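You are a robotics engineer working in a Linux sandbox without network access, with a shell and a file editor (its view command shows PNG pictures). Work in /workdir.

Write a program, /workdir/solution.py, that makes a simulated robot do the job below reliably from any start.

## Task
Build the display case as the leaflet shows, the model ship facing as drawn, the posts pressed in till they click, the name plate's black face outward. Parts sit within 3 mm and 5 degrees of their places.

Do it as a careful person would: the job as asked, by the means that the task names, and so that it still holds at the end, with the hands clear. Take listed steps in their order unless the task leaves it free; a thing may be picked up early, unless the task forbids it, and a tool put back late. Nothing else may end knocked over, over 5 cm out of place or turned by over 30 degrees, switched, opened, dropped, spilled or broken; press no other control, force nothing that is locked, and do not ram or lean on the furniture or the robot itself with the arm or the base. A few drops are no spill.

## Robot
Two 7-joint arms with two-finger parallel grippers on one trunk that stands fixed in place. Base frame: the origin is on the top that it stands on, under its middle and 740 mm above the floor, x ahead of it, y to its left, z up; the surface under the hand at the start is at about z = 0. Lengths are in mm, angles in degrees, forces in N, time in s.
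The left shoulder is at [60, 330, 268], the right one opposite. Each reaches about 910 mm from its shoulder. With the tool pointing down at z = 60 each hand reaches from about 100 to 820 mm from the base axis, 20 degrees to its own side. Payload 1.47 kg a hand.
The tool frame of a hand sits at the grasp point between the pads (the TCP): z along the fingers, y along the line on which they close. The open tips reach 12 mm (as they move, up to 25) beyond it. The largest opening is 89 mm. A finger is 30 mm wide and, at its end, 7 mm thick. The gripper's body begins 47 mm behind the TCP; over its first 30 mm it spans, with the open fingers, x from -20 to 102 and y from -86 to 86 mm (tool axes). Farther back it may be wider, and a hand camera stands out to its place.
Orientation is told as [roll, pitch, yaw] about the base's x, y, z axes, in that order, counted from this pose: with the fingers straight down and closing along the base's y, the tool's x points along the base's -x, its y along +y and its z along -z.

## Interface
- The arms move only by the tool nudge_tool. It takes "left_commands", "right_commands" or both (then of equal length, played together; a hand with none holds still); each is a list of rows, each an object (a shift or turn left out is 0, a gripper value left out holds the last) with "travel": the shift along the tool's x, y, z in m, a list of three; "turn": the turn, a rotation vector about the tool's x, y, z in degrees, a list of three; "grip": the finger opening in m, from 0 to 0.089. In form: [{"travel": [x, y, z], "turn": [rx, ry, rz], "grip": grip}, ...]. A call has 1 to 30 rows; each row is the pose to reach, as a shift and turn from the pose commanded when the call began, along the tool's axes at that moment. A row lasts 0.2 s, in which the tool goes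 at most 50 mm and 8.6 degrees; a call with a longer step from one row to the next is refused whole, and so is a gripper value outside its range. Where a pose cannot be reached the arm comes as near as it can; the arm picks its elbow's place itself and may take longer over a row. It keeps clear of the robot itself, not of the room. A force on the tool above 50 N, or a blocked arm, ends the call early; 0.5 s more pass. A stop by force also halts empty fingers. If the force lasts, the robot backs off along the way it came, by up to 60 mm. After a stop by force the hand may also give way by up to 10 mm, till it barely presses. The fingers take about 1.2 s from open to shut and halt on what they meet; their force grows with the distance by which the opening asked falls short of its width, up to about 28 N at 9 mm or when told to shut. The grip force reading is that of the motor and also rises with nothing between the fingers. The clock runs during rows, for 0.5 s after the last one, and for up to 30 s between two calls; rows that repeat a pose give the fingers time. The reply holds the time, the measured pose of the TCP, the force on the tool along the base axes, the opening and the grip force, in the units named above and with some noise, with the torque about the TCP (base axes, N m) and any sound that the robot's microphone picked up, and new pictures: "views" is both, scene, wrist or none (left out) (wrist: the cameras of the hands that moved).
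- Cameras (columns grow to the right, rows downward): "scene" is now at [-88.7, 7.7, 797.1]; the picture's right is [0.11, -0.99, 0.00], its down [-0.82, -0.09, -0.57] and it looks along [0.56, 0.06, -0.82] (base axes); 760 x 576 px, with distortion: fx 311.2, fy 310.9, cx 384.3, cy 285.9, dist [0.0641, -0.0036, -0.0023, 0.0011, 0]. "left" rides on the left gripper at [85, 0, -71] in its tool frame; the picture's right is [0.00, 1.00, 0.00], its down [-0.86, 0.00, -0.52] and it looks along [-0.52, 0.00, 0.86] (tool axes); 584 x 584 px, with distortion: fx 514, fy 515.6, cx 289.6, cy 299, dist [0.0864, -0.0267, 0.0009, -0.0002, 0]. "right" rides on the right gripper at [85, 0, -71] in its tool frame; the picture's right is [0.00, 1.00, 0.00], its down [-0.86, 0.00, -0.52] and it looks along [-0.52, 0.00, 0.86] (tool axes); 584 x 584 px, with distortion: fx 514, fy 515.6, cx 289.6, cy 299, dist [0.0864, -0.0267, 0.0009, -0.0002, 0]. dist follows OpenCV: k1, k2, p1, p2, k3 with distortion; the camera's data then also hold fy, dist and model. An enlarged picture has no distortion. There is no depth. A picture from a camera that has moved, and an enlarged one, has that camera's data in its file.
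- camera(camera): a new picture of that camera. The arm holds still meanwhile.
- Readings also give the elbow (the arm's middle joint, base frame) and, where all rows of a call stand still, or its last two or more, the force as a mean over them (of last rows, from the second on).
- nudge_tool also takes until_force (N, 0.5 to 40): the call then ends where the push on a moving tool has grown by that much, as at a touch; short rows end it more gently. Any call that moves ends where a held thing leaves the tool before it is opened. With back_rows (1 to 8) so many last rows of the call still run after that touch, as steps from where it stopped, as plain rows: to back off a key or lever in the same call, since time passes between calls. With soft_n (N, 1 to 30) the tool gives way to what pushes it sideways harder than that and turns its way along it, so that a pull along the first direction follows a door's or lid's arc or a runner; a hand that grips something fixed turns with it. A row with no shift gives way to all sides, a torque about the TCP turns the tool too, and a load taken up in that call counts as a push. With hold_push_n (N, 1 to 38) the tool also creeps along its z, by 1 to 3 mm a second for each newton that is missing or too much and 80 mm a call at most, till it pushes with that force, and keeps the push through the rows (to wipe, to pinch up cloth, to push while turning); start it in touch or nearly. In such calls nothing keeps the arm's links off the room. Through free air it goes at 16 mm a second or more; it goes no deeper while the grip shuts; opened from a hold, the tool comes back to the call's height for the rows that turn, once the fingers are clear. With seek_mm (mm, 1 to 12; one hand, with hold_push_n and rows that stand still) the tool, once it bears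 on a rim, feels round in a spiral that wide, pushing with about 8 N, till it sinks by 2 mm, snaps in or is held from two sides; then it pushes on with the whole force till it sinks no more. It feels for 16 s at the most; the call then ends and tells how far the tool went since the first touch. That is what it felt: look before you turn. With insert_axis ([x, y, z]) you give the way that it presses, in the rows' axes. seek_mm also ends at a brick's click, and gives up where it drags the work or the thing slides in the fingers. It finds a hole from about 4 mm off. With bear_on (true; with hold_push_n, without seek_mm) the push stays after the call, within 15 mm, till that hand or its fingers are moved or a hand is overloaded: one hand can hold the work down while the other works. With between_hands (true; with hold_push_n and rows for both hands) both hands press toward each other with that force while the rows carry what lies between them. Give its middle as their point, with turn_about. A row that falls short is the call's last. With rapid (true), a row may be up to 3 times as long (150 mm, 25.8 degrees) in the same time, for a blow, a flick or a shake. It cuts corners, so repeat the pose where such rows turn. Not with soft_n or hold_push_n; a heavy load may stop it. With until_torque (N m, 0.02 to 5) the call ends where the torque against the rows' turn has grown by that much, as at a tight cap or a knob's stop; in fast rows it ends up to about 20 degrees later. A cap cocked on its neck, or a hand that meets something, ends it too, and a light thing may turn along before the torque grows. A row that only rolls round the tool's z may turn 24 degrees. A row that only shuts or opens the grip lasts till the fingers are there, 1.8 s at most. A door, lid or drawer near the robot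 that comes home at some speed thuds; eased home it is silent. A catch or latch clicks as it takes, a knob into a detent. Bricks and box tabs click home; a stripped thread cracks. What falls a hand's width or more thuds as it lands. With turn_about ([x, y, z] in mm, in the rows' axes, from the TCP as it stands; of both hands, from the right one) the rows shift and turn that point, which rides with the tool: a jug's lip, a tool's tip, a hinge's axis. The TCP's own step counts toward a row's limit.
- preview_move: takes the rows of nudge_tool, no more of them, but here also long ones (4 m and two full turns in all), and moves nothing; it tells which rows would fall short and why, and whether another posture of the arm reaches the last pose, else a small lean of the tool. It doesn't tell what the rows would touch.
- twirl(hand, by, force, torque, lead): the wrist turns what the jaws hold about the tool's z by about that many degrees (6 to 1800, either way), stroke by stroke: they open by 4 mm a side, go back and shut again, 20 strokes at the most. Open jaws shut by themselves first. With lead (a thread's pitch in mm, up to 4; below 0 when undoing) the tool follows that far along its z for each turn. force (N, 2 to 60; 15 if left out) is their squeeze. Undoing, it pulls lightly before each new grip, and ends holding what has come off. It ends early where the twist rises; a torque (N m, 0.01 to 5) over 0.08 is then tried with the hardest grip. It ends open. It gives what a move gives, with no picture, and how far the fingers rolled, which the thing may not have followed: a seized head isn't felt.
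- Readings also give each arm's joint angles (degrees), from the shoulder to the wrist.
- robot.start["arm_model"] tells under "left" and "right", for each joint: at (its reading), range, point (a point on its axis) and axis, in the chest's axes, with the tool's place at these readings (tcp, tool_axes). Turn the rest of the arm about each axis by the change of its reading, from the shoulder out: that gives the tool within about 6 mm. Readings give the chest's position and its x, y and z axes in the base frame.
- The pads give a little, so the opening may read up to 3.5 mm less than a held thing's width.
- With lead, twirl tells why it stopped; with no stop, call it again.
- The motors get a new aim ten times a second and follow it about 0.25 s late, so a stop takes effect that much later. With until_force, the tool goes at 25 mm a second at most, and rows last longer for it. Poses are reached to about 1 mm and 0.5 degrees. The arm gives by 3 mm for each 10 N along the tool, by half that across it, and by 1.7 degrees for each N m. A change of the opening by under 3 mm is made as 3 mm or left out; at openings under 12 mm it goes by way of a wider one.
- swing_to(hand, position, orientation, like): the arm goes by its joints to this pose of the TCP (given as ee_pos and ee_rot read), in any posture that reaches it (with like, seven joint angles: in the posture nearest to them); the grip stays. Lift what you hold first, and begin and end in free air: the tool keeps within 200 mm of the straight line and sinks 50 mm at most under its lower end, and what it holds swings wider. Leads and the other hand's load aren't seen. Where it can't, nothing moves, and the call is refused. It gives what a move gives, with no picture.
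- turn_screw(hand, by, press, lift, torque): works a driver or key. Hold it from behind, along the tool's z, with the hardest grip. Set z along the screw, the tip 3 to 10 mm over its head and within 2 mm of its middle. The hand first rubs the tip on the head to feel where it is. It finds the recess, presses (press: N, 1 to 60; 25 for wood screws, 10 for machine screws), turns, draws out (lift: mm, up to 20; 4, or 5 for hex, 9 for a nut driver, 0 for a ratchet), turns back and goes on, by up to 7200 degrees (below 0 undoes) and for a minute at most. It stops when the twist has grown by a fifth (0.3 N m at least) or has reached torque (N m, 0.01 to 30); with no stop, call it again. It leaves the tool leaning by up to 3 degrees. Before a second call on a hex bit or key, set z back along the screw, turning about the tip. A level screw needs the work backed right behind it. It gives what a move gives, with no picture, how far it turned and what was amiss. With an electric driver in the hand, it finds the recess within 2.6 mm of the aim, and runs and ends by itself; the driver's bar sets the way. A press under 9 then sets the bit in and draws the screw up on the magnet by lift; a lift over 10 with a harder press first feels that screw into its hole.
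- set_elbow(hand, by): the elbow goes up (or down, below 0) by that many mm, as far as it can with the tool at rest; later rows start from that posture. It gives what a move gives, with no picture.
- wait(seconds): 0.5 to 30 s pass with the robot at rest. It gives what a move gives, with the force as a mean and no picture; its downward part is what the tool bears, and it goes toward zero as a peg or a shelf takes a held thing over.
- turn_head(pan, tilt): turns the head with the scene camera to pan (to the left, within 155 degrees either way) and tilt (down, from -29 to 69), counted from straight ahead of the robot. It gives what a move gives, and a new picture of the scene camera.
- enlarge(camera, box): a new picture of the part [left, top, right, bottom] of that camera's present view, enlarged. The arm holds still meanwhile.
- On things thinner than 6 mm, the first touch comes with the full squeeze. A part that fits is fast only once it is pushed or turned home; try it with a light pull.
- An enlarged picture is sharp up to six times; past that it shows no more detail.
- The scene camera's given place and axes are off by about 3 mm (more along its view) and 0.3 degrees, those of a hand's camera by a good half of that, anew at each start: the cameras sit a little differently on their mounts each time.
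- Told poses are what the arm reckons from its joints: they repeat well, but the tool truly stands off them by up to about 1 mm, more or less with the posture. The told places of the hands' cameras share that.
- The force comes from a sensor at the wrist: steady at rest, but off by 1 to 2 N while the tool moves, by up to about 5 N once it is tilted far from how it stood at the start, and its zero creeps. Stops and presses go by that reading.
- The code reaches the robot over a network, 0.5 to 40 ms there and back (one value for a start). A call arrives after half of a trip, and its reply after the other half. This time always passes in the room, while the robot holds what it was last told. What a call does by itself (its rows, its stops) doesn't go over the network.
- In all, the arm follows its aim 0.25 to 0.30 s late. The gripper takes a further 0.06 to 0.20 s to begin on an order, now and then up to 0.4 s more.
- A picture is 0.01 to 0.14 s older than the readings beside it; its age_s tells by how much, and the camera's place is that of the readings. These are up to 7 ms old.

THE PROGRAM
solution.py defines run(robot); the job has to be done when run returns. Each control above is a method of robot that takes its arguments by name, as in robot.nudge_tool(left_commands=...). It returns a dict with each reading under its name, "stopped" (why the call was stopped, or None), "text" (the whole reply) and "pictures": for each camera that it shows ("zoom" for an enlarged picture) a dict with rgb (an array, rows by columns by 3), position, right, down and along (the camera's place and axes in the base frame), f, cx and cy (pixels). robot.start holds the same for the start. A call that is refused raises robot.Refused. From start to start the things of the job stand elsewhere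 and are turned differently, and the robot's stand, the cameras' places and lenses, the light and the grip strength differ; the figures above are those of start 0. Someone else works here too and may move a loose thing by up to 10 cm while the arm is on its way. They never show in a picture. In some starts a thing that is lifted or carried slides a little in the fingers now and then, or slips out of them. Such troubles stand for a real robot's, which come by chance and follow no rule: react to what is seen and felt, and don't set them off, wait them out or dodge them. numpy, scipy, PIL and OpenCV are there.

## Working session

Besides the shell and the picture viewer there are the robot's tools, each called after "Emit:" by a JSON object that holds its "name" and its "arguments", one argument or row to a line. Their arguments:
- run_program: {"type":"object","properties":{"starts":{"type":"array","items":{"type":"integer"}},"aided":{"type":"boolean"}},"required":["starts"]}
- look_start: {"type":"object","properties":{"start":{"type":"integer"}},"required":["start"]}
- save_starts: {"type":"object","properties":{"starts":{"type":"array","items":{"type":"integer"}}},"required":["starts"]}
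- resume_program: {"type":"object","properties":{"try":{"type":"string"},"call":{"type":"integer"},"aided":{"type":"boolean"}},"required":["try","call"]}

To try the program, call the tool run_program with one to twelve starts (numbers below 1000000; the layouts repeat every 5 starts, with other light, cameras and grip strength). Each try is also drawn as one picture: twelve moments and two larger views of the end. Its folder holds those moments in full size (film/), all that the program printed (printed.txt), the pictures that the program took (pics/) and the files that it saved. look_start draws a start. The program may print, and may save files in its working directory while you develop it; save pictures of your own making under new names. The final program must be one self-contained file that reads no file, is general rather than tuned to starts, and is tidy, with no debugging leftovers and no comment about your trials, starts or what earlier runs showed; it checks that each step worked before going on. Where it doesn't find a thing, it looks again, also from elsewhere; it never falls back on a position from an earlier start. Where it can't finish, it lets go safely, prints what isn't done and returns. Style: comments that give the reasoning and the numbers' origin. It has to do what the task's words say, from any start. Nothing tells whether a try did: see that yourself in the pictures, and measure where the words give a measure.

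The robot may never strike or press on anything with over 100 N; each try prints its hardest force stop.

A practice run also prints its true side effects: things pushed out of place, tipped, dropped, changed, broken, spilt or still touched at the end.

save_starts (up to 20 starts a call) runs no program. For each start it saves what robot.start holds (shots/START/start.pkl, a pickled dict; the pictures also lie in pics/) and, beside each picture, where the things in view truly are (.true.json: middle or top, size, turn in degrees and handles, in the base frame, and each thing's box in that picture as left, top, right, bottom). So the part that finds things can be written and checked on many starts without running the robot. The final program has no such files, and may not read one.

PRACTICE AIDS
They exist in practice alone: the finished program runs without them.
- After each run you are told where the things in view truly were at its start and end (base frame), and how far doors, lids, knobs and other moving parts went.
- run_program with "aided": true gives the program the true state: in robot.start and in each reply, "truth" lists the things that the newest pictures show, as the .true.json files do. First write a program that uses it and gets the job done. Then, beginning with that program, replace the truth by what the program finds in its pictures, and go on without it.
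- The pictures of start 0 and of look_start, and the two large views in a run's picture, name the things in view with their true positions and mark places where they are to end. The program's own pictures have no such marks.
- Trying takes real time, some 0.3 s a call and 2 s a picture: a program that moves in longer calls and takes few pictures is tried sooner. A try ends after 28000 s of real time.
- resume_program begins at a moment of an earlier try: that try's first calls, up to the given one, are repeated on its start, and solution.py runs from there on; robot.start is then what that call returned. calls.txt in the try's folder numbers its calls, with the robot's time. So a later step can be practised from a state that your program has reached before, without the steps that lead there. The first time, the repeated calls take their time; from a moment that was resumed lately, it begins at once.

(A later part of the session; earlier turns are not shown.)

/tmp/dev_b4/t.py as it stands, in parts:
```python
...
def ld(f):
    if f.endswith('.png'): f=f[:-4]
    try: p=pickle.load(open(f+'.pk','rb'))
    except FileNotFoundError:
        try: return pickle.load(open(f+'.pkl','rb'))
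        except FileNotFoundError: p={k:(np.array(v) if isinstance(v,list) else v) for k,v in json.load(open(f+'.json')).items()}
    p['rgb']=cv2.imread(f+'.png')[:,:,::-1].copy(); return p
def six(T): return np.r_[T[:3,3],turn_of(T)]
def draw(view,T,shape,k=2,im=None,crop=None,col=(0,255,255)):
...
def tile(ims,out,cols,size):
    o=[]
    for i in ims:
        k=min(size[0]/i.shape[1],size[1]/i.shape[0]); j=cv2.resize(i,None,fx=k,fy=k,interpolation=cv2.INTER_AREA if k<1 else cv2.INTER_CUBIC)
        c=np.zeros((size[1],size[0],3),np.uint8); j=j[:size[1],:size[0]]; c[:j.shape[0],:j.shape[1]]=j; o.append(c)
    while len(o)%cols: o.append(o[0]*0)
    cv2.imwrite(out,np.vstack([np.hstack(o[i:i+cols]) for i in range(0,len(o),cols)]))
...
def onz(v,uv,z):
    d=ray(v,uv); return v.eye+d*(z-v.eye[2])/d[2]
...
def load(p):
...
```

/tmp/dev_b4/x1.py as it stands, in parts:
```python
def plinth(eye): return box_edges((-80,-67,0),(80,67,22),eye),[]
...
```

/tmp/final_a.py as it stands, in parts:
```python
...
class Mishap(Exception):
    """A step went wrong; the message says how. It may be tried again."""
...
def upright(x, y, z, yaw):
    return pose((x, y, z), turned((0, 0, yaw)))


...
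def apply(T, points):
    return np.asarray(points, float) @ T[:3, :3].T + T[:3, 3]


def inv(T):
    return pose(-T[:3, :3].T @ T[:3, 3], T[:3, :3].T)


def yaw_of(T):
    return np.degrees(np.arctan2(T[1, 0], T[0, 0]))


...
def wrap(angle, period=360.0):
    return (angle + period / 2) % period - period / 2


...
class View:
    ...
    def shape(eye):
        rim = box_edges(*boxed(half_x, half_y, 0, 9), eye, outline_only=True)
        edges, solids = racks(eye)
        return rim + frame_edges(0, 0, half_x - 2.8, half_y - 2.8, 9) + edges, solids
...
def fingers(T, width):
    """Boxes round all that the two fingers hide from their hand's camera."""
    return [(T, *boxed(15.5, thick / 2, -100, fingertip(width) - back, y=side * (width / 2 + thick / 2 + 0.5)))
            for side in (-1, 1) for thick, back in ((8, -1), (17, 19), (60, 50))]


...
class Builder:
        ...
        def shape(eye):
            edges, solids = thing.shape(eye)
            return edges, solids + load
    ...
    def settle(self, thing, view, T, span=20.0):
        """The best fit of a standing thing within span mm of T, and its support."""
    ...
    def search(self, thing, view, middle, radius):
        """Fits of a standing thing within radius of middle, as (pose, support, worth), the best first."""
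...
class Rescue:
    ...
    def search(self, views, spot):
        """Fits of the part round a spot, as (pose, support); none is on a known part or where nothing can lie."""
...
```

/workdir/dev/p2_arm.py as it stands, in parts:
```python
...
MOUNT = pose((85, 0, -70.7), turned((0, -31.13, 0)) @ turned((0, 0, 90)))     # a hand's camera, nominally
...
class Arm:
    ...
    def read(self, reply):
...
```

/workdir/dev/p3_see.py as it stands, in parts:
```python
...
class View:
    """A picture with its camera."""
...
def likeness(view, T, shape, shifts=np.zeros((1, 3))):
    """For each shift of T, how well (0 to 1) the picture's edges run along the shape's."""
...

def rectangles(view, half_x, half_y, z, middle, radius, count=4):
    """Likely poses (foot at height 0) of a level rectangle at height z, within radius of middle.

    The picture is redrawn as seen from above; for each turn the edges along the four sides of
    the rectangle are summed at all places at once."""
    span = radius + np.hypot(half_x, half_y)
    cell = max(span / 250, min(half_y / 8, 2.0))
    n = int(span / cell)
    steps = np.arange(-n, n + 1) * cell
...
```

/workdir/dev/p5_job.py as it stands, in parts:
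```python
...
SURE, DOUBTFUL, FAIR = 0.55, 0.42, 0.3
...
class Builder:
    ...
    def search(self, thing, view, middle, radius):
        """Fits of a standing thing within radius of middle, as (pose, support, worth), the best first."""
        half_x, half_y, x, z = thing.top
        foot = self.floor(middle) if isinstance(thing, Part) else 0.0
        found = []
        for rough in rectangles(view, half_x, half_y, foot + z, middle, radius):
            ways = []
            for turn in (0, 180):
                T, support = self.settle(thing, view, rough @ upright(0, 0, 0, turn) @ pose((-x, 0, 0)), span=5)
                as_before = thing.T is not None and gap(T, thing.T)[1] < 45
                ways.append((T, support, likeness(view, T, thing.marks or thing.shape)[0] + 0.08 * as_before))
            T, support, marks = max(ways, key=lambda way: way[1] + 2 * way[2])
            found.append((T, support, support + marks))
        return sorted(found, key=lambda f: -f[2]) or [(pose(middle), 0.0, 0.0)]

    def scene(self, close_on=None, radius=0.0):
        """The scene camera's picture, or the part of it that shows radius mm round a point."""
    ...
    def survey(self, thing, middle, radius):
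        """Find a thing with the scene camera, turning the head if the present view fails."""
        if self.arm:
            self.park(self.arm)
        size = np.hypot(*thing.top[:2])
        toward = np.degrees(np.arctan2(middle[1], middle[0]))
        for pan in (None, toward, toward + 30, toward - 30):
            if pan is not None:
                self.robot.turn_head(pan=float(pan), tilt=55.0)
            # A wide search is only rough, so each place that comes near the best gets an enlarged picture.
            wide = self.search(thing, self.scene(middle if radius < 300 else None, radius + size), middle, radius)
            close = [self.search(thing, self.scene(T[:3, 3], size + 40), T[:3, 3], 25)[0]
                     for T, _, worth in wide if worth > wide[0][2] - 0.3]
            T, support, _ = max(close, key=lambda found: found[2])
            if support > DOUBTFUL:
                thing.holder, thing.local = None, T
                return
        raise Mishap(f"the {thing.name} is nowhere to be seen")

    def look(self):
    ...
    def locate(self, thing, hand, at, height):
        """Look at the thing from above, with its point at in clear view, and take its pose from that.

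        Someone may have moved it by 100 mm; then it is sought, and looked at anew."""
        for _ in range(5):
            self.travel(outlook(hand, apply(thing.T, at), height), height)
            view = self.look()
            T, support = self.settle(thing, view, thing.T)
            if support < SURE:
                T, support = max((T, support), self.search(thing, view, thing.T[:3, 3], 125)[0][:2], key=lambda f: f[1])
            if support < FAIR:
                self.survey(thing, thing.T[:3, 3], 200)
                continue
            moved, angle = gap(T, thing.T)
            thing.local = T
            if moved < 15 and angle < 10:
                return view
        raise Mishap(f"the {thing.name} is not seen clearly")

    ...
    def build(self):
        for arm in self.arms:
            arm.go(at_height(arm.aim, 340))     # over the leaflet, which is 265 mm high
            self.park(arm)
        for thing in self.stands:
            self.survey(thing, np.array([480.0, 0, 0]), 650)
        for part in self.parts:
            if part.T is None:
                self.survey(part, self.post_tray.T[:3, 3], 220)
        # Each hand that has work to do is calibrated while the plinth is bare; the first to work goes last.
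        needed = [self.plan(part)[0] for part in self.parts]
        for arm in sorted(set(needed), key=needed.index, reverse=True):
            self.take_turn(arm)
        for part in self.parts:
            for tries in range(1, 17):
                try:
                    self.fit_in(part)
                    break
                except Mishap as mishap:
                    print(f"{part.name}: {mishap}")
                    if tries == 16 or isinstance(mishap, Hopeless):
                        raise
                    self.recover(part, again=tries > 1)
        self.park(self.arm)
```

View /tmp/a.png

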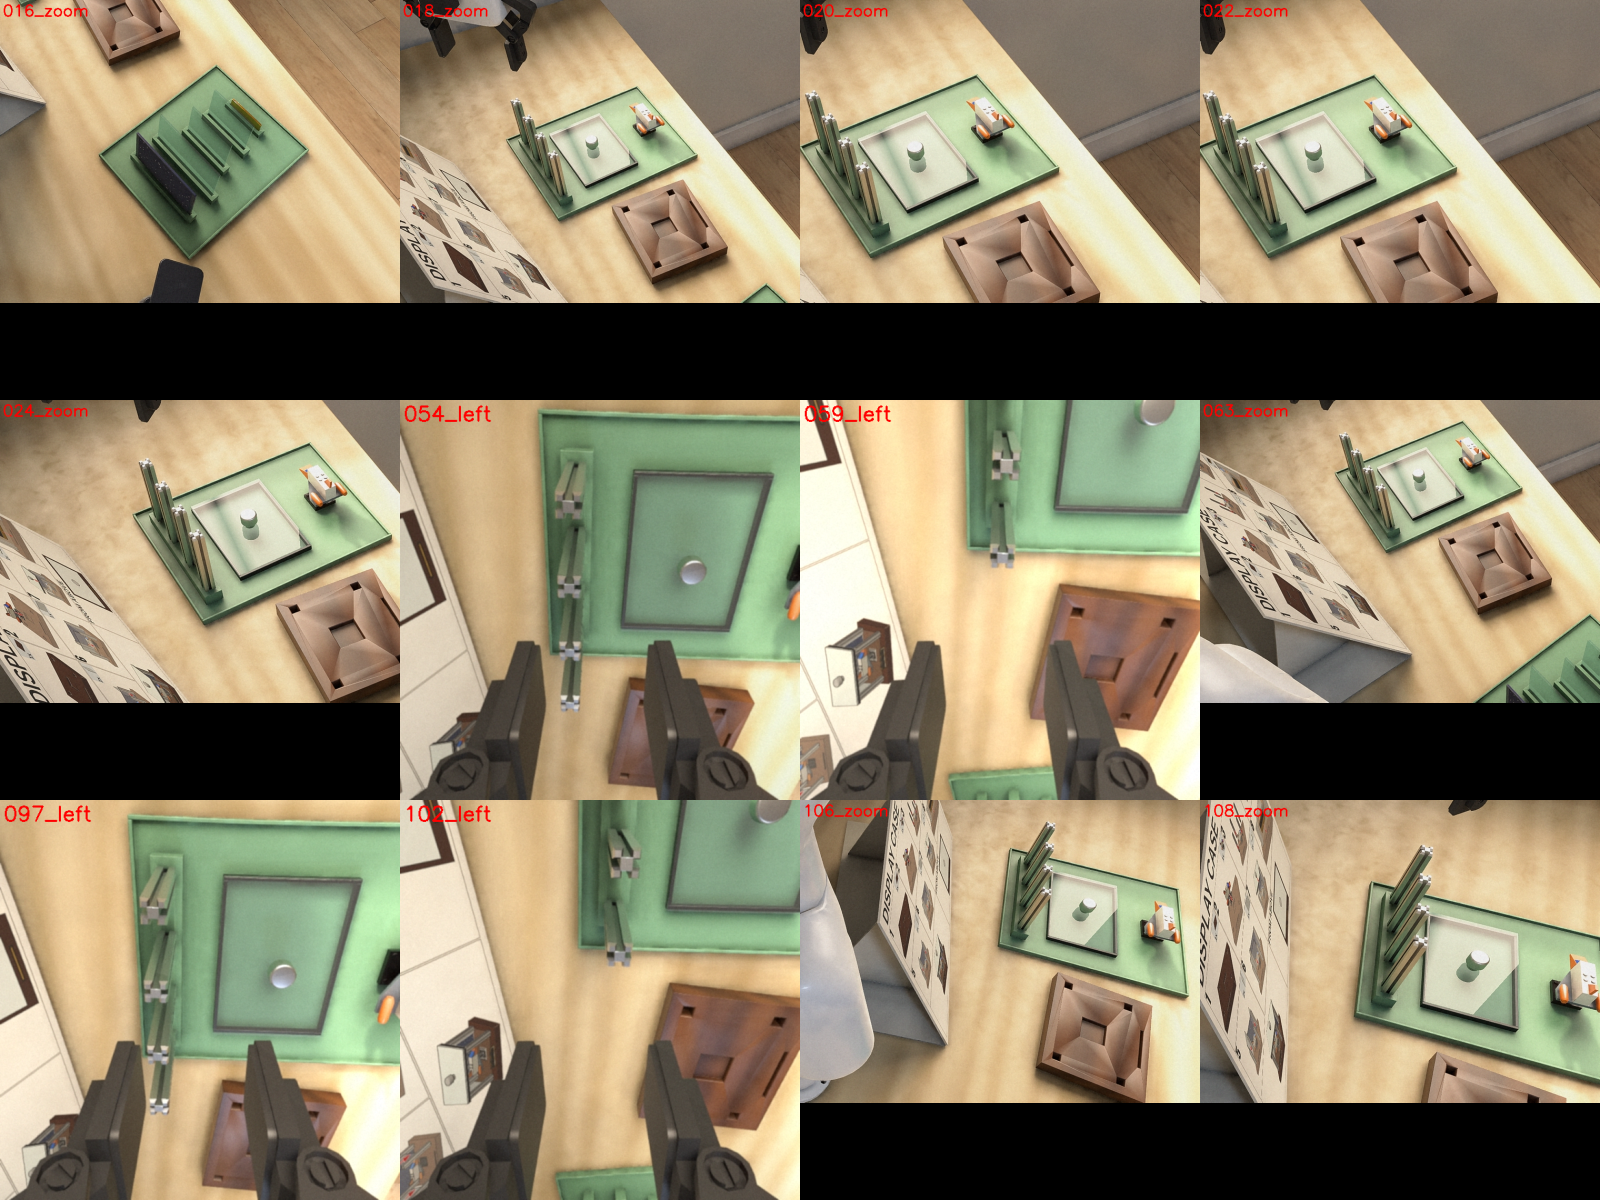

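```bash
cd /workdir; cat > /tmp/k2.py <<'E'
exec(open('/workdir/dev/t.py').read())
class Rb: start=pickle.load(open('/workdir/shots/1/start.pkl','rb'))
d='/workdir/runs/029_start51/pics/'
B=Builder(Rb); B.plinth.local=upright(480,190,0,42); B.post_tray.local=upright(630,363,0,48); B.pane_tray.local=upright(265,2,0,56)
ship=B.parts[0]
for f in ('018_zoom','063_zoom','074_zoom','106_zoom'):
    v=View(ld(d+f)); mid=B.post_tray.T[:3,3]
    print(f,[six(T)[[0,1,5]].round().tolist() for T in rectangles(v,24,8,53,mid,220,count=12)])
    for T,s,w in B.search(ship,v,mid,220): print('   ',six(T).round(),round(s,2),round(w,2))
    T,s=B.settle(ship,v,upright(699,302,5,48)); print('  true',six(T).round(),s,likeness(v,T,ship.shape))
for f in ('020_zoom','022_zoom'):
    v=View(ld(d+f)); mid=onz(v,v.centre*0+np.array(v.rgb.shape[1::-1])/2,5); print(f,mid)
    for T,s,w in B.search(ship,v,mid,25): print('   ',six(T).round(),round(s,2),round(w,2))
E
OMP_NUM_THREADS=1 python3 /tmp/k2.py; ls shots | sort -n | tr '\n' ' '
```

```text
018_zoom [[669.0, 278.0, 145.0], [673.0, 276.0, 135.0], [577.0, 431.0, 35.0], [664.0, 271.0, 158.0], [704.0, 294.0, 48.0], [579.0, 435.0, 45.0], [655.0, 286.0, 60.0], [554.0, 483.0, 38.0], [669.0, 282.0, 132.0], [679.0, 272.0, 138.0], [451.0, 371.0, 50.0], [676.0, 273.0, 125.0]]
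    [681. 269.   5.   0.   0. -36.] 0.37 0.7
    [679. 269.   5.   0.   0. -47.] 0.37 0.67
    [ 571.  426.    5.   -0.   -0. -145.] 0.29 0.66
    [672. 268.   5.   0.   0. -23.] 0.24 0.47
  true [708. 301.   5.   0.   0.  49.] 0.6736657336763832 [0.56]
063_zoom [[669.0, 278.0, 145.0], [577.0, 432.0, 40.0], [674.0, 277.0, 135.0], [665.0, 274.0, 150.0], [656.0, 286.0, 55.0], [663.0, 270.0, 160.0], [579.0, 437.0, 50.0], [703.0, 296.0, 48.0], [451.0, 372.0, 53.0], [676.0, 272.0, 127.0], [554.0, 483.0, 38.0], [577.0, 431.0, 30.0]]
    [681. 270.   5.   0.   0. -37.] 0.37 0.69
    [678. 266.   5.   0.   0. -47.] 0.37 0.67
    [ 571.  428.    5.   -0.   -0. -141.] 0.26 0.61
    [677. 274.   5.   0.   0. -32.] 0.28 0.53
  true [708. 301.   5.   0.   0.  47.] 0.6800019760124517 [0.56]
074_zoom [[576.0, 430.0, 38.0], [668.0, 278.0, 145.0], [672.0, 276.0, 135.0], [673.0, 275.0, 150.0], [702.0, 295.0, 48.0], [577.0, 436.0, 48.0], [652.0, 285.0, 53.0], [674.0, 273.0, 125.0], [668.0, 282.0, 132.0], [661.0, 271.0, 160.0], [535.0, 407.0, 20.0], [533.0, 411.0, 10.0]]
    [ 567.  424.    5.   -0.   -0. -141.] 0.3 0.65
    [679. 270.   5.   0.   0. -44.] 0.33 0.64
    [680. 271.   5.   0.   0. -30.] 0.32 0.58
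    [675. 274.   5.   0.   0. -35.] 0.28 0.55
  true [708. 301.   5.   0.   0.  47.] 0.7127946647126752 [0.59]
106_zoom [[700.0, 294.0, 50.0], [577.0, 434.0, 53.0], [666.0, 278.0, 140.0], [576.0, 430.0, 38.0], [669.0, 275.0, 150.0], [579.0, 427.0, 27.0], [674.0, 272.0, 130.0], [554.0, 487.0, 38.0], [650.0, 288.0, 58.0], [667.0, 282.0, 130.0], [672.0, 275.0, 120.0], [576.0, 433.0, 27.0]]
    [706. 300.   5.   0.   0.  48.] 0.75 1.34
    [ 566.  428.    5.   -0.   -0. -143.] 0.46 0.82
    [ 572.  428.    5.   -0.   -0. -129.] 0.48 0.74
    [677. 270.   5.   0.   0. -42.] 0.35 0.65
  true [706. 300.   5.   0.   0.  48.] 0.7513320578937401 [0.59]
020_zoom [679.05 272.61   5.  ]
    [679. 270.   5.   0.   0. -45.] 0.34 0.62
    [684. 269.   5.   0.   0. -32.] 0.31 0.59
    [681. 265.   5.   0.   0. -52.] 0.28 0.56
    [677. 275.   5.   0.   0. -34.] 0.3 0.53
022_zoom [679.9  269.55   5.  ]
    [681. 268.   5.   0.   0. -44.] 0.35 0.65
    [696. 288.   5.   0.   0.  36.] 0.3 0.55
    [676. 275.   5.   0.   0. -34.] 0.29 0.53
    [671. 267.   5.   0.   0. -20.] 0.2 0.39
0 1 2 3 4 5 6 7 8 9 10 11 12 13 14 15 16 17 18 19 
```

```bash
cd /workdir; for d in runs/027_*; do grep -E "^# survey|SEARCH|^# cal" $d/log.txt | awk '/# cal/{exit} {print}' | awk '/# survey/{if(l)print l; l=""} /SEARCH/{l=$0} END{print l}' | sed -E 's/#  SEARCH //; s/\[.*\] //' | awk '{for(i=1;i<=NF;i++) if ($i ~ /\//) {printf "%s %s | ", $1, $i; break}}'; echo; done; for n in 53 58 59; do echo $n; cat runs/029_start$n/printed.txt; done
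```

```text
plinth 0.66/1.53 | post 0.74/1.13 | pane 0.75/1.37 | ship 0.77/1.35 | lid 0.70/1.22 | 
plinth 0.65/1.47 | post 0.87/1.28 | pane 0.84/1.29 | ship 0.68/1.33 | lid 0.26/0.55 | 
plinth 0.76/1.59 | post 0.78/1.24 | pane 0.80/1.33 | ship 0.73/1.37 | lid 0.77/1.32 | 
plinth 0.84/1.69 | post 0.83/1.18 | pane 0.82/1.32 | ship 0.80/1.43 | lid 0.82/1.44 | 
plinth 0.70/1.56 | post 0.83/1.20 | pane 0.83/1.36 | ship 0.68/1.35 | lid 0.78/1.34 | 
plinth 0.65/1.49 | post 0.69/1.16 | pane 0.80/1.42 | ship 0.71/1.34 | lid 0.66/1.18 | 
plinth 0.55/1.40 | post 0.80/1.22 | pane 0.85/1.36 | ship 0.77/1.44 | lid 0.76/1.28 | 
plinth 0.70/1.54 | post 0.61/1.02 | pane 0.75/1.25 | ship 0.83/1.48 | lid 0.44/0.92 | 
plinth 0.82/1.63 | post 0.73/1.08 | pane 0.80/1.27 | ship 0.64/1.32 | lid 0.43/0.84 | 
plinth 0.68/1.53 | post 0.81/1.23 | pane 0.81/1.31 | ship 0.80/1.40 | lid 0.82/1.46 | 
plinth 0.87/1.76 | post 0.61/1.11 | pane 0.74/1.40 | ship 0.70/1.33 | lid 0.70/1.22 | 
plinth 0.65/1.47 | post 0.78/1.11 | pane 0.91/1.42 | ship 0.79/1.47 | lid 0.60/1.05 | 
53
post: the post stops 10 mm over its seat
58
name plate: stopped in row 1 (right hand): the held thing left the tool; the commanded pose is now the measured one
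59
ship: the ship is not where it was
```

```bash
cd /workdir; cat > /tmp/k3.py <<'E'
exec(open('/workdir/dev/t.py').read())
class Rb: start=pickle.load(open('/workdir/shots/1/start.pkl','rb'))
TR={0:((454,264,87),(546,260,87),(438,265,87)),1:((630,363,48),(699,302,48),(619,373,48)),2:((434,362,89),(526,362,89),(418,362,89)),3:((454,263,89),(546,263,89),(438,263,89)),4:((428,256,85),(520,249,85),(412,257,85))}
def wides(d,mid):
    for f in sorted(glob.glob(d+'/pics/0[0-3]*_zoom.json')):
        v=View(ld(f[:-5])); c=onz(v,np.array(v.rgb.shape[1::-1])/2,0)
        span=v.rgb.shape[0]/2/v.f[0]*np.linalg.norm(mid-v.eye)/1.2
        if np.linalg.norm(c-mid)<25 and 232<span<262: return v
if __name__=='__main__':
  for d in sorted(glob.glob('/workdir/runs/02[1-9]_*'))[int(sys.argv[1])::2]:
    n=int(d.split('start')[1]); tr,sh,li=TR[n%5]
    B=Builder(Rb); B.post_tray.local=upright(*tr[:2],0,tr[2]); mid=B.post_tray.T[:3,3]; v=wides(d,mid)
    if v is None: print(d,'none'); continue
    S=upright(*sh[:2],5,sh[2]); c=apply(S,(-8,0,0))
    r=rectangles(v,24,8,53,mid,220,count=30)
    print(d[-11:],[j for j,T in enumerate(r) if np.linalg.norm(T[:2,3]-c[:2])<14 and abs(wrap(yaw_of(T)-sh[2],180))<6][:3],'%.2f'%B.settle(B.parts[0],v,S)[1],end=' | ',flush=True)
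E
(OMP_NUM_THREADS=1 python3 /tmp/k3.py 0 > /tmp/o0 &  OMP_NUM_THREADS=1 python3 /tmp/k3.py 1 > /tmp/o1; wait); cat /tmp/o0 /tmp/o1
```

```text
/021_start0 [0] 0.79 | /022_start1 [1] 0.67 | /022_start4 [0] 0.78 | /workdir/runs/023_start2 none
/025_start1 [1] 0.62 | /025_start4 [0] 0.75 | 026_start13 [0] 0.74 | 026_start26 [0] 0.68 | 027_start36 [1] 0.63 | 027_start38 [0] 0.79 | 027_start40 [0] 0.75 | 027_start42 [0] 0.81 | 027_start44 [0] 0.69 | 027_start46 [0] 0.68 | /028_start0 [0] 0.81 | /028_start2 [0] 0.79 | 029_start48 [0] 0.79 | 029_start50 [0] 0.76 | 029_start52 [0, 4] 0.79 | 029_start54 [0, 2] 0.79 | 029_start56 [0] 0.59 | 029_start58 [0] 0.83 | /021_start3 [0] 0.77 | /022_start2 [0] 0.80 | /022_start5 [0] 0.73 | /workdir/runs/024_start2 none
/025_start2 [0] 0.79 | /025_start5 [0] 0.73 | 026_start25 [0] 0.81 | 026_start34 [0] 0.77 | 027_start37 [0, 4] 0.81 | 027_start39 [0] 0.70 | 027_start41 [1, 2] 0.63 | 027_start43 [0, 4] 0.74 | 027_start45 [0] 0.74 | 027_start47 [0] 0.79 | /028_start1 [1] 0.62 | /028_start3 [0] 0.77 | 029_start49 [0] 0.78 | 029_start51 [4] 0.67 | 029_start53 [0, 3] 0.77 | 029_start55 [0] 0.79 | 029_start57 [0] 0.79 | 029_start59 [0, 6] 0.79 | 
```

```bash
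cd /workdir; cat > /tmp/k4.py <<'E'
__name__='x'; exec(open('/tmp/k3.py').read())
r0=rectangles
def rectangles(*a,count=12): return r0(*a,count=12)
for d in sorted(glob.glob('/workdir/runs/02[5-9]_*'))[int(sys.argv[1])::2]:
    n=int(d.split('start')[1]); tr,sh,li=TR[n%5]
    B=Builder(Rb); B.post_tray.local=upright(*tr[:2],0,tr[2]); mid=B.post_tray.T[:3,3]; v=wides(d,mid)
    if v is None: continue
    o=d[-11:]+' L%d'%(n%5)
    for part,t in ((B.parts[0],sh),(B.parts[9],li)):
        t0=time.time(); F=B.search(part,v,mid,220); ok=lambda T: np.linalg.norm(T[:2,3]-t[:2])<14 and abs(wrap(yaw_of(T)-t[2],360 if part.name=='ship' else 180))<6
        a=[f for f in F if ok(f[0])]+[(0,0,0)]; b=[f for f in F if not ok(f[0])]+[(0,0,0)]
        o+=' | %s true %.2f/%.2f false %.2f/%.2f %.0fs'%(part.name,*a[0][1:],*b[0][1:],time.time()-t0)
    print(o,flush=True)
E
(OMP_NUM_THREADS=1 python3 /tmp/k4.py 0 > /tmp/o0 &  OMP_NUM_THREADS=1 python3 /tmp/k4.py 1 > /tmp/o1; wait); cat /tmp/o0 /tmp/o1 | sort -k2,2
```

```text
/025_start5 L0 | ship true 0.76/1.36 false 0.51/0.95 6s | lid true 0.77/1.31 false 0.43/0.88 4s
/028_start0 L0 | ship true 0.80/1.46 false 0.46/0.94 6s | lid true 0.71/1.25 false 0.45/0.86 4s
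026_start25 L0 | ship true 0.80/1.48 false 0.53/1.02 6s | lid true 0.82/1.40 false 0.51/0.92 5s
027_start40 L0 | ship true 0.78/1.47 false 0.46/0.83 6s | lid true 0.78/1.36 false 0.48/0.87 4s
027_start45 L0 | ship true 0.74/1.34 false 0.42/0.72 6s | lid true 0.83/1.47 false 0.44/0.78 5s
029_start50 L0 | ship true 0.75/1.42 false 0.47/0.83 6s | lid true 0.74/1.30 false 0.44/0.79 5s
029_start55 L0 | ship true 0.79/1.49 false 0.47/0.96 6s | lid true 0.78/1.37 false 0.56/1.00 4s
/025_start1 L1 | ship true 0.60/1.27 false 0.49/0.92 5s | lid true 0.70/1.22 false 0.50/0.88 4s
/028_start1 L1 | ship true 0.65/1.25 false 0.51/0.94 6s | lid true 0.70/1.22 false 0.50/0.87 5s
026_start26 L1 | ship true 0.69/1.33 false 0.39/0.67 5s | lid true 0.73/1.23 false 0.46/0.86 4s
027_start36 L1 | ship true 0.65/1.32 false 0.52/0.94 6s | lid true 0.00/0.00 false 0.52/1.04 5s
027_start41 L1 | ship true 0.64/1.26 false 0.39/0.79 6s | lid true 0.63/1.18 false 0.46/0.87 4s
027_start46 L1 | ship true 0.74/1.32 false 0.49/0.81 6s | lid true 0.53/1.10 false 0.57/0.98 4s
029_start51 L1 | ship true 0.66/1.23 false 0.37/0.70 6s | lid true 0.47/1.02 false 0.48/0.89 5s
029_start56 L1 | ship true 0.66/1.34 false 0.44/0.86 5s | lid true 0.51/1.14 false 0.50/0.88 4s
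/025_start2 L2 | ship true 0.78/1.44 false 0.43/0.84 5s | lid true 0.74/1.23 false 0.47/0.87 4s
/028_start2 L2 | ship true 0.78/1.44 false 0.46/0.91 5s | lid true 0.74/1.23 false 0.44/0.84 4s
027_start37 L2 | ship true 0.78/1.46 false 0.55/1.04 6s | lid true 0.75/1.25 false 0.48/0.86 4s
027_start42 L2 | ship true 0.77/1.45 false 0.39/0.93 5s | lid true 0.83/1.37 false 0.53/0.88 4s
027_start47 L2 | ship true 0.82/1.44 false 0.54/1.05 6s | lid true 0.80/1.34 false 0.40/0.79 4s
029_start52 L2 | ship true 0.79/1.35 false 0.42/0.81 6s | lid true 0.51/1.02 false 0.43/0.79 4s
029_start57 L2 | ship true 0.77/1.36 false 0.58/1.05 6s | lid true 0.54/1.07 false 0.49/0.85 4s
/028_start3 L3 | ship true 0.78/1.45 false 0.39/0.85 4s | lid true 0.52/1.01 false 0.40/0.77 4s
026_start13 L3 | ship true 0.76/1.38 false 0.40/0.85 6s | lid true 0.65/1.20 false 0.45/0.86 5s
027_start38 L3 | ship true 0.74/1.40 false 0.41/0.92 6s | lid true 0.75/1.32 false 0.47/0.82 4s
027_start43 L3 | ship true 0.76/1.40 false 0.43/0.87 5s | lid true 0.83/1.36 false 0.50/0.88 4s
029_start48 L3 | ship true 0.79/1.45 false 0.52/0.94 6s | lid true 0.72/1.27 false 0.61/1.03 4s
029_start53 L3 | ship true 0.78/1.48 false 0.38/0.86 6s | lid true 0.70/1.23 false 0.51/0.89 4s
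029_start58 L3 | ship true 0.81/1.48 false 0.50/0.94 5s | lid true 0.71/1.24 false 0.56/0.97 4s
/025_start4 L4 | ship true 0.80/1.52 false 0.44/0.97 5s | lid true 0.80/1.39 false 0.51/0.95 4s
026_start34 L4 | ship true 0.79/1.44 false 0.38/0.84 6s | lid true 0.83/1.44 false 0.41/0.81 4s
027_start39 L4 | ship true 0.79/1.47 false 0.37/0.87 6s | lid true 0.86/1.47 false 0.43/0.82 4s
027_start44 L4 | ship true 0.69/1.29 false 0.46/1.03 6s | lid true 0.62/1.18 false 0.57/0.97 4s
029_start49 L4 | ship true 0.78/1.45 false 0.52/1.02 6s | lid true 0.86/1.46 false 0.43/0.85 4s
029_start54 L4 | ship true 0.74/1.39 false 0.39/0.85 6s | lid true 0.68/1.26 false 0.49/0.93 5s
029_start59 L4 | ship true 0.72/1.30 false 0.44/0.79 5s | lid true 0.77/1.34 false 0.42/0.83 4s
```

```bash
cd /workdir; cat > /tmp/k5.py <<'E'
__name__='x'; exec(open('/tmp/k3.py').read())
r0=rectangles
def rectangles(*a,count=12): return r0(*a,count=12)
ims=[]
for d in ('027_start36','027_start46','029_start51','029_start48','029_start52','028_start3'):
    n=int(d.split('start')[1]); tr,sh,li=TR[n%5]
    B=Builder(Rb); B.post_tray.local=upright(*tr[:2],0,tr[2]); mid=B.post_tray.T[:3,3]; v=wides('/workdir/runs/'+d,mid)
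    part=B.parts[9]; L=upright(*li[:2],5,li[2]); F=B.search(part,v,mid,220)
    print(d,[(six(inv(L)@T)[[0,1,5]].round().tolist(),round(w,2)) for T,s,w in F[:4]], B.settle(part,v,L)[1])
    ims.append(draw(v,F[0][0],part.shape,3,crop=40))
tile(ims,'/tmp/a.png',3,(500,450))
E
OMP_NUM_THREADS=1 python3 /tmp/k5.py | sed 's/np.float64//g'; grep -E "^# survey|SEARCH|^# cal|settle lid" runs/027_start36/log.txt | grep -i lid | cut -c1-150
```

```text
027_start36 [([-14.0, 12.0, 180.0], (1.04)), ([-47.0, -88.0, 180.0], (0.99)), ([-9.0, 9.0, -173.0], (0.83)), ([-11.0, 13.0, -8.0], (0.75))] 0.744156389625385
027_start46 [([-0.0, -7.0, 179.0], (1.1)), ([-42.0, -106.0, -1.0], (0.98)), ([-43.0, -106.0, -0.0], (0.92)), ([-20.0, 11.0, -90.0], (0.79))] 0.5129407846547821
029_start51 [([6.0, -5.0, -0.0], (1.02)), ([-37.0, -109.0, -0.0], (0.89)), ([-45.0, -106.0, -177.0], (0.68)), ([8.0, -2.0, -172.0], (0.67))] 0.4924774311652056
029_start48 [([-1.0, 1.0, 0.0], (1.27)), ([-44.0, 1.0, -180.0], (1.03)), ([-21.0, 29.0, 90.0], (0.98)), ([-2.0, 4.0, -173.0], (0.87))] 0.6724999798311716
029_start52 [([5.0, -6.0, -179.0], (1.02)), ([41.0, -109.0, 1.0], (0.79)), ([5.0, -6.0, 9.0], (0.77)), ([7.0, -4.0, -7.0], (0.71))] 0.5731839526361822
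028_start3 [([-4.0, -3.0, 179.0], (1.01)), ([-64.0, 18.0, 90.0], (0.77)), ([-40.0, -105.0, -0.0], (0.75)), ([-200.0, 24.0, 97.0], (0.74))] 0.5433095837035748
# survey lid
#  SEARCH lid [603.0, 376.0, 48.0] 0.52/1.07 0.51/0.92 0.42/0.88 0.43/0.88
#  SEARCH lid [609.0, 376.0, -132.0] 0.67/1.18 0.41/0.73 0.33/0.70 0.30/0.67
#  SEARCH lid [657.0, 277.0, -133.0] 0.36/0.76 0.29/0.64 0.27/0.57 0.24/0.52
#  SEARCH lid [610.0, 377.0, 48.0] 0.68/1.15 0.36/0.77 0.41/0.73 0.32/0.70
#  SEARCH lid [609.0, 376.0, -132.0] 0.70/1.22 0.34/0.74 0.39/0.72 0.32/0.71
#  settle lid [-4.4, 9.2, -0.4, 0.0] 0.97
#  settle lid [-0.1, -0.0, 0.7, -0.0] 0.83
#  settle lid [0.1, 0.3, 0.2, -0.2] 0.80
```

View /tmp/a.png

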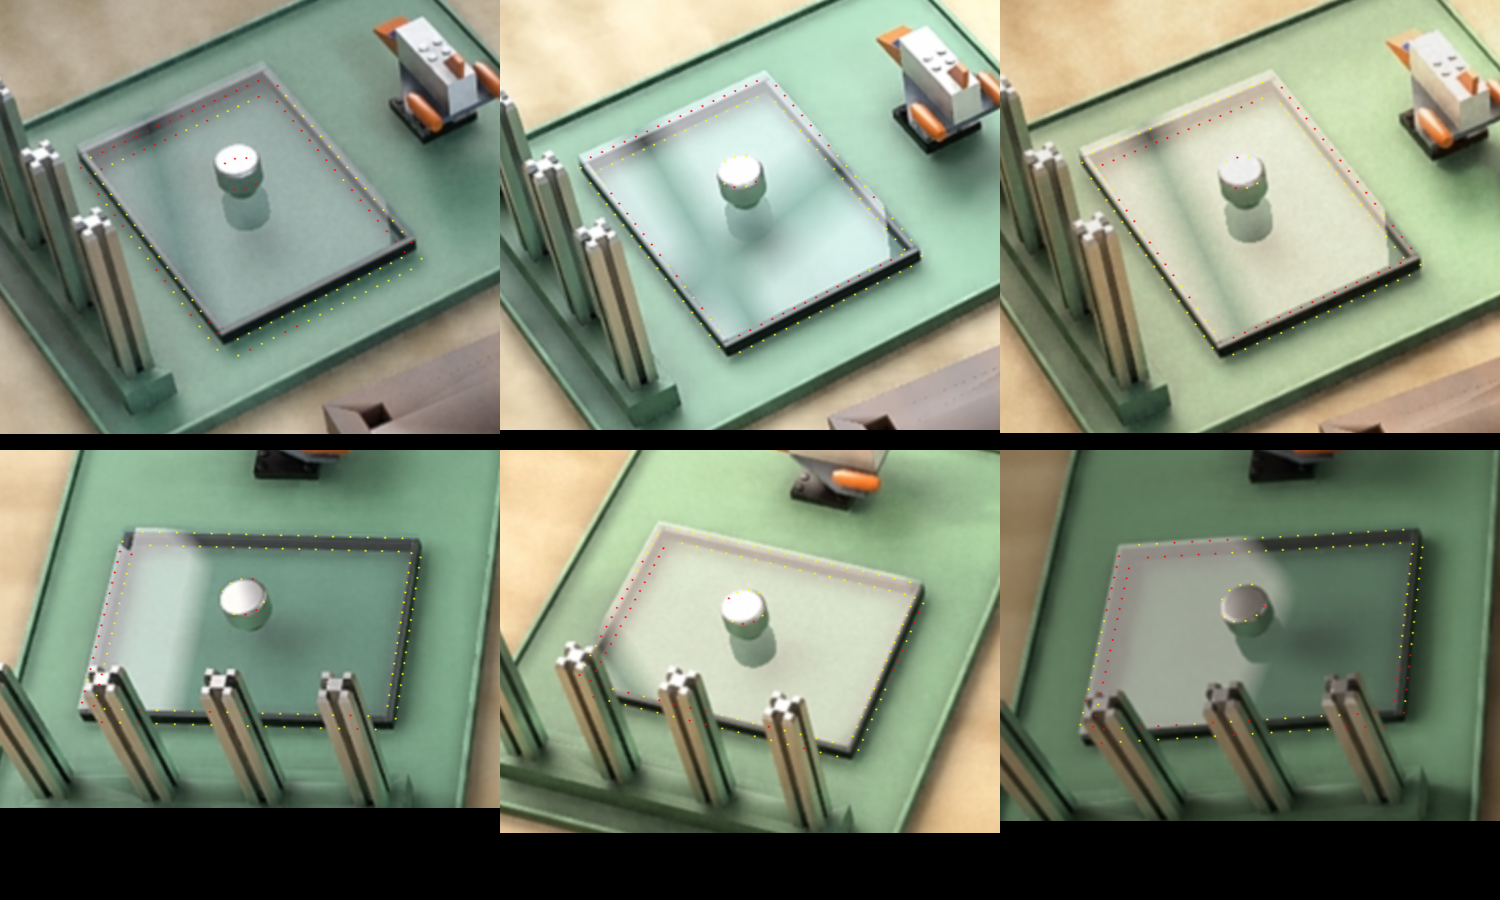

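```bash
cd /workdir; python3 - <<'E'
def sub(f,a,b):
    s=open(f).read(); assert s.count(a)==1,(f,a,s.count(a)); open(f,'w').write(s.replace(a,b))
f='dev/p5_job.py'
sub(f,"""        for rough in rectangles(view, half_x, half_y, foot + z, middle, radius):
""","""        # In a wide space, many a corner of something else looks like a small part's top.
        count = 14 if isinstance(thing, Part) and radius > 100 else 4
        for rough in rectangles(view, half_x, half_y, foot + z, middle, radius, count):
""")
sub('dev/p3_see.py',"def rectangles(view, half_x, half_y, z, middle, radius, count=4):","def rectangles(view, half_x, half_y, z, middle, radius, count):")
sub(f,"""        for pan in (None, toward, toward + 30, toward - 30):
""","""        close = []
        for pan in (None, toward, toward + 30, toward - 30):
""")
sub(f,"""            close = [self.search(thing, self.scene(T[:3, 3], size + 40), T[:3, 3], 25)[0]
                     for T, _, worth in wide if worth > wide[0][2] - 0.3]
            T, support, _ = max(close, key=lambda found: found[2])
            if support > DOUBTFUL:
                thing.holder, thing.local = None, T
                return
        raise Mishap(f"the {thing.name} is nowhere to be seen")
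""","""            close += [self.search(thing, self.scene(T[:3, 3], size + 40), T[:3, 3], 25)[0]
                      for T, _, worth in wide[:4] if worth > wide[0][2] - 0.3]
            T, support, _ = max(close, key=lambda found: found[2])
            if support > SURE:
                break
        if support < DOUBTFUL:
            raise Mishap(f"the {thing.name} is nowhere to be seen")
        thing.holder, thing.local = None, T
""")
sub(f,'''turning the head if the present view fails."""''','''turning the head while the views leave a doubt."""''')
sub(f,"""            if part.T is None:
                self.survey(part, self.post_tray.T[:3, 3], 220)
""","""            try:
                if part.T is None:
                    self.survey(part, self.post_tray.T[:3, 3], 220)
            except Mishap:      # then the hand's camera is to seek it, from that tray outward
                part.local, part.lost = self.post_tray.T, True
""")
E
sed -n '/def survey/,/def look/p' dev/p5_job.py; cat dev/x4.py; cat dev/sm dev/rs
```

```text
    def survey(self, thing, middle, radius):
        """Find a thing with the scene camera, turning the head while the views leave a doubt."""
        if self.arm:
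            self.park(self.arm)
        size = np.hypot(*thing.top[:2])
        toward = np.degrees(np.arctan2(middle[1], middle[0]))
        close = []
        for pan in (None, toward, toward + 30, toward - 30):
            if pan is not None:
                self.robot.turn_head(pan=float(pan), tilt=55.0)
            # A wide search is only rough, so each place that comes near the best gets an enlarged picture.
            wide = self.search(thing, self.scene(middle if radius < 300 else None, radius + size), middle, radius)
            close += [self.search(thing, self.scene(T[:3, 3], size + 40), T[:3, 3], 25)[0]
                      for T, _, worth in wide[:4] if worth > wide[0][2] - 0.3]
            T, support, _ = max(close, key=lambda found: found[2])
            if support > SURE:
                break
        if support < DOUBTFUL:
            raise Mishap(f"the {thing.name} is nowhere to be seen")
        thing.holder, thing.local = None, T

    def look(self):

# ---- experiment: drop parts on purpose in the course of the job
def _x4(WHICH, SD=2.5):
    pick=Builder.pick; st={}
    def p2(self,part,grasp):
        pick(self,part,grasp)
        if 'rng' not in st:
            st['rng']=np.random.default_rng(int(self.robot.start['pictures']['scene']['rgb'].sum()%99991)); st['todo']=WHICH(st['rng'])
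        i=self.parts.index(part); rng=st['rng']
        if i in st['todo']:
            st['todo'].remove(i); arm=self.arm; h=rng.uniform(20,110)
            arm.go(shifted(arm.aim,np.r_[rng.normal(0,SD,2),h])); arm.grip(min(part.width+8,85)); arm.go(shifted(arm.aim,30*UP)); arm.grip(0)
            raise Mishap('dropped on purpose from %.0f'%h)
    Builder.pick=p2
    fi=Builder.fit_in
    def f2(self,part):
        try: fi(self,part)
        except Hopeless as m: print('HOPELESS',m); self.robot.note('hopeless',m); self.give_up()
    Builder.fit_in=f2
#!/usr/bin/env python3
"""summary of runs: mishaps, low supports, slides"""
import sys,re,glob
for d in sorted(sum((glob.glob('/workdir/runs/'+a+'*') for a in sys.argv[1:]),[])):
    out=[];tag='';n=0;low={}
    try: L=open(d+'/log.txt').read().split('\n')
    except FileNotFoundError: print(d,'no log'); continue
    for l in L:
        if not l.startswith('#'):
            if l: n=l.split()[0]
            continue
        if not l.startswith('#  '): tag=l[2:]; continue
        w=l.split()
        if w[1]=='MISHAP': out.append(f'  @{n} {tag}: {l[10:150]}')
        if w[1] in('settle','fit','follow') and tag!='cal':
            s=float(w[-1]); k=w[1]+' '+w[2]; low[k]=min(low.get(k,9),s)
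            v=[float(x) for x in re.findall(r'\[([^]]*)\]',l)[0].split(',')]
            if w[1]=='follow' and max(map(abs,v))>1.5: out.append(f'  @{n} slide {l[10:]}')
            if w[1]=='fit' and w[2]=='inspect' and max(map(abs,v))>1.2: out.append(f'  @{n} {tag} {l[7:]}')
        if w[1]=='short' and (float(w[2])>3 or float(w[2])<-2): out.append(f'  @{n} {tag} short {w[2]}')
    print(d.split('/')[-1],n,'calls; low:',' '.join(f'{k}={v:.2f}' for k,v in low.items() if v<.55)); print('\n'.join(out[:14]))
#!/bin/bash
for r in "$@"; do for d in /workdir/runs/$r*; do echo == ${d##*/}; /workdir/dev/lg $d '^# (pass|drag|hopel)|MISHAP|FOUND|PLAN|REFUSED' 400 | sed -E 's/^#  ?//; s/ z \[[^]]*\] x \[[^]]*\]//; s/^pass_on.*/>/; s/MISHAP dropped on purpose from/DROP/' | cut -c1-${W:-200} | awk '/^>$/{printf " >";next}{printf "\n%s",$0}'; echo; grep -m1 -o 'hardest press.*' $d/log.txt; done; done
```

```bash
cd /workdir; for d in runs/02[1-8]_*; do awk '/# cal/{c=1} c&&/SEARCH/{print FILENAME, $0}' $d/log.txt; done | cut -c6-140; echo; for d in runs/02[5-7]_*; do grep -h "settle ship\|settle lid" $d/log.txt; done | awk '{print $3, $NF}' | sort | awk '{a[$1]=a[$1]" "$2} END{for(k in a) print k, substr(a[k],1,90)}'
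cat > /tmp/k6.py <<'E'
exec(open('/workdir/dev/t.py').read())
class Rb: start=pickle.load(open('/workdir/shots/1/start.pkl','rb'))
d='/workdir/runs/029_start51/pics/'
B=Builder(Rb); B.plinth.local=upright(480,190,0,42); B.post_tray.local=upright(630,363,0,48); B.pane_tray.local=upright(265,2,0,56)
ship=B.parts[0]
for f in ('054_left','059_left','097_left','102_left','118_left','126_left','141_left','146_left'):
    v=View(ld(d+f)); v.doubt=0; H=v.T@inv(MOUNT); v.blockers=fingers(H,36); mid=onz(v,(290,215),5); t0=time.time()
    F=B.search(ship,v,mid,125); print(f,[(six(T)[[0,1,5]].round().tolist(),round(float(s),2),round(float(w),2)) for T,s,w in F[:3]],'%.0fs'%(time.time()-t0))
E
OMP_NUM_THREADS=1 python3 /tmp/k6.py
```

```text
021_start3/log.txt #  SEARCH pane tray [446.0, -207.0, 87.0] 0.52/1.20 0.34/0.69 0.24/0.61 0.12/0.16
022_start5/log.txt #  SEARCH ship [662.0, 292.0, -1.0] 0.26/0.55 0.20/0.42 0.23/0.39 0.15/0.30
022_start5/log.txt #  SEARCH ship [561.0, 292.0, 88.0] 0.76/1.44 0.43/0.85 0.39/0.77 0.14/0.52
022_start5/log.txt #  SEARCH ship [561.0, 292.0, 88.0] 0.74/1.41 0.27/0.67 0.29/0.65 0.31/0.65
026_start13/log.txt #  SEARCH plinth [410.0, 32.0, 97.0] 0.55/0.98 0.17/0.44 0.23/0.42 0.27/0.37
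026_start13/log.txt #  SEARCH plinth [413.0, 36.0, 97.0] 0.51/0.87 0.13/0.34 0.08/0.31 0.11/0.24
027_start36/log.txt #  SEARCH ship [589.0, 247.0, 132.0] 0.41/0.85 0.23/0.56 0.00/0.28 0.03/0.22
027_start36/log.txt #  SEARCH ship [666.0, 268.0, 47.0] 0.85/1.61 0.25/0.66 0.30/0.61 0.17/0.52
027_start40/log.txt #  SEARCH plinth [438.0, 9.0, 95.0] 0.53/1.44 0.21/0.50 0.05/0.34 0.00/0.12
027_start41/log.txt #  SEARCH plinth [479.0, 192.0, 42.0] 0.75/1.33 0.17/0.39 0.19/0.37 0.14/0.36
027_start42/log.txt #  SEARCH ship [526.0, 302.0, 90.0] 0.82/1.57 0.28/0.74 0.08/0.25 0.04/0.20
027_start45/log.txt #  SEARCH plinth [434.0, 5.0, 95.0] 0.53/1.07 0.14/0.38 0.17/0.37 0.12/0.36
027_start45/log.txt #  SEARCH plinth [442.0, 4.0, 95.0] 0.56/0.92 0.14/0.36 0.15/0.33 0.09/0.31
027_start45/log.txt #  SEARCH plinth [438.0, 12.0, 95.0] 0.37/0.89 0.15/0.39 0.22/0.37 0.11/0.29
028_start0/log.txt #  SEARCH plinth [437.0, 6.0, 95.0] 0.47/1.20 0.25/0.44 0.17/0.41 0.13/0.32
028_start3/log.txt #  SEARCH ship [524.0, 318.0, 83.0] 0.83/1.59 0.02/0.30 0.08/0.29 0.04/0.27

lid  0.73 0.75 0.75 0.76 0.76 0.77 0.77 0.77 0.77 0.77 0.78 0.78 0.78 0.78 0.79 0.79 0.79 0.80
ship  0.02 0.03 0.05 0.14 0.19 0.41 0.62 0.62 0.63 0.65 0.67 0.67 0.67 0.68 0.68 0.70 0.71 0.72
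054_left [([469.0, 358.0, -137.0], 0.4, 0.73), ([473.0, 360.0, -134.0], 0.39, 0.69), ([514.0, 420.0, 58.0], 0.32, 0.6)] 5s
059_left [([542.0, 444.0, 57.0], 0.28, 0.57), ([533.0, 437.0, 60.0], 0.27, 0.57), ([530.0, 439.0, 69.0], 0.24, 0.53)] 6s
097_left [([588.0, 500.0, -136.0], 0.27, 0.62), ([551.0, 324.0, -131.0], 0.3, 0.61), ([508.0, 417.0, -142.0], 0.32, 0.6)] 6s
102_left [([496.0, 400.0, 52.0], 0.25, 0.51), ([542.0, 450.0, 63.0], 0.25, 0.5), ([334.0, 354.0, -134.0], 0.23, 0.49)] 6s
118_left [([510.0, 413.0, -140.0], 0.37, 0.66), ([588.0, 500.0, -136.0], 0.32, 0.65), ([477.0, 380.0, 24.0], 0.33, 0.62)] 5s
126_left [([540.0, 446.0, 59.0], 0.29, 0.59), ([476.0, 286.0, -138.0], 0.25, 0.52), ([342.0, 371.0, 44.0], 0.28, 0.5)] 5s
141_left [([507.0, 409.0, -136.0], 0.41, 0.72), ([510.0, 414.0, -140.0], 0.37, 0.67), ([589.0, 502.0, -139.0], 0.32, 0.65)] 5s
146_left [([537.0, 434.0, -126.0], 0.27, 0.57), ([517.0, 428.0, 48.0], 0.14, 0.55), ([517.0, 421.0, 38.0], 0.25, 0.54)] 5s
```

```bash
cd /workdir; python3 - <<'E'
def sub(f,a,b):
    s=open(f).read(); assert s.count(a)==1,(f,a,s.count(a)); open(f,'w').write(s.replace(a,b))
f='dev/p5_job.py'
sub(f,"""        Someone may have moved it by 100 mm; then it is sought, and looked at anew.\"\"\"
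        for _ in range(5):
""","""        Someone may have moved it by 100 mm; then it is sought, and looked at anew.\"\"\"
        least = FAIR if thing in self.stands else 0.5       # other things bear out up to 0.4 of a small part's edges
        for _ in range(5):
""")
sub(f,"""            if support < FAIR:
                self.survey(thing, thing.T[:3, 3], 200)
""","""            if support < least:
                self.survey(thing, thing.T[:3, 3], 200)
""")
E
cat > /tmp/k7.py <<'E'
exec(open('/workdir/dev/t.py').read())
# survey replayed on saved scene pictures
d='/workdir/runs/029_start51/pics/'
class Rb:
    start=pickle.load(open('/workdir/shots/1/start.pkl','rb'))
    def turn_head(**k): print('turn',k)
B=Builder(Rb); B.plinth.local=upright(480,190,0,42); B.post_tray.local=upright(630,363,0,48); B.pane_tray.local=upright(265,2,0,56)
B.scene=lambda c=None,r=0: View(ld(d+('018_zoom' if r>200 else '024_zoom')))
for p in (B.parts[0],B.parts[9]): B.survey(p,B.post_tray.T[:3,3],220); print(p.name,six(p.T))
E
OMP_NUM_THREADS=1 python3 /tmp/k7.py; dev/mk
```

```text
ship [708.16 300.46   5.02   0.     0.    48.12]
turn {'pan': 29.950136537927346, 'tilt': 55.0}
turn {'pan': 59.95013653792735, 'tilt': 55.0}
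turn {'pan': -0.04986346207265413, 'tilt': 55.0}
lid [ 673.32  275.09    4.99   -0.     -0.   -132.5 ]
```

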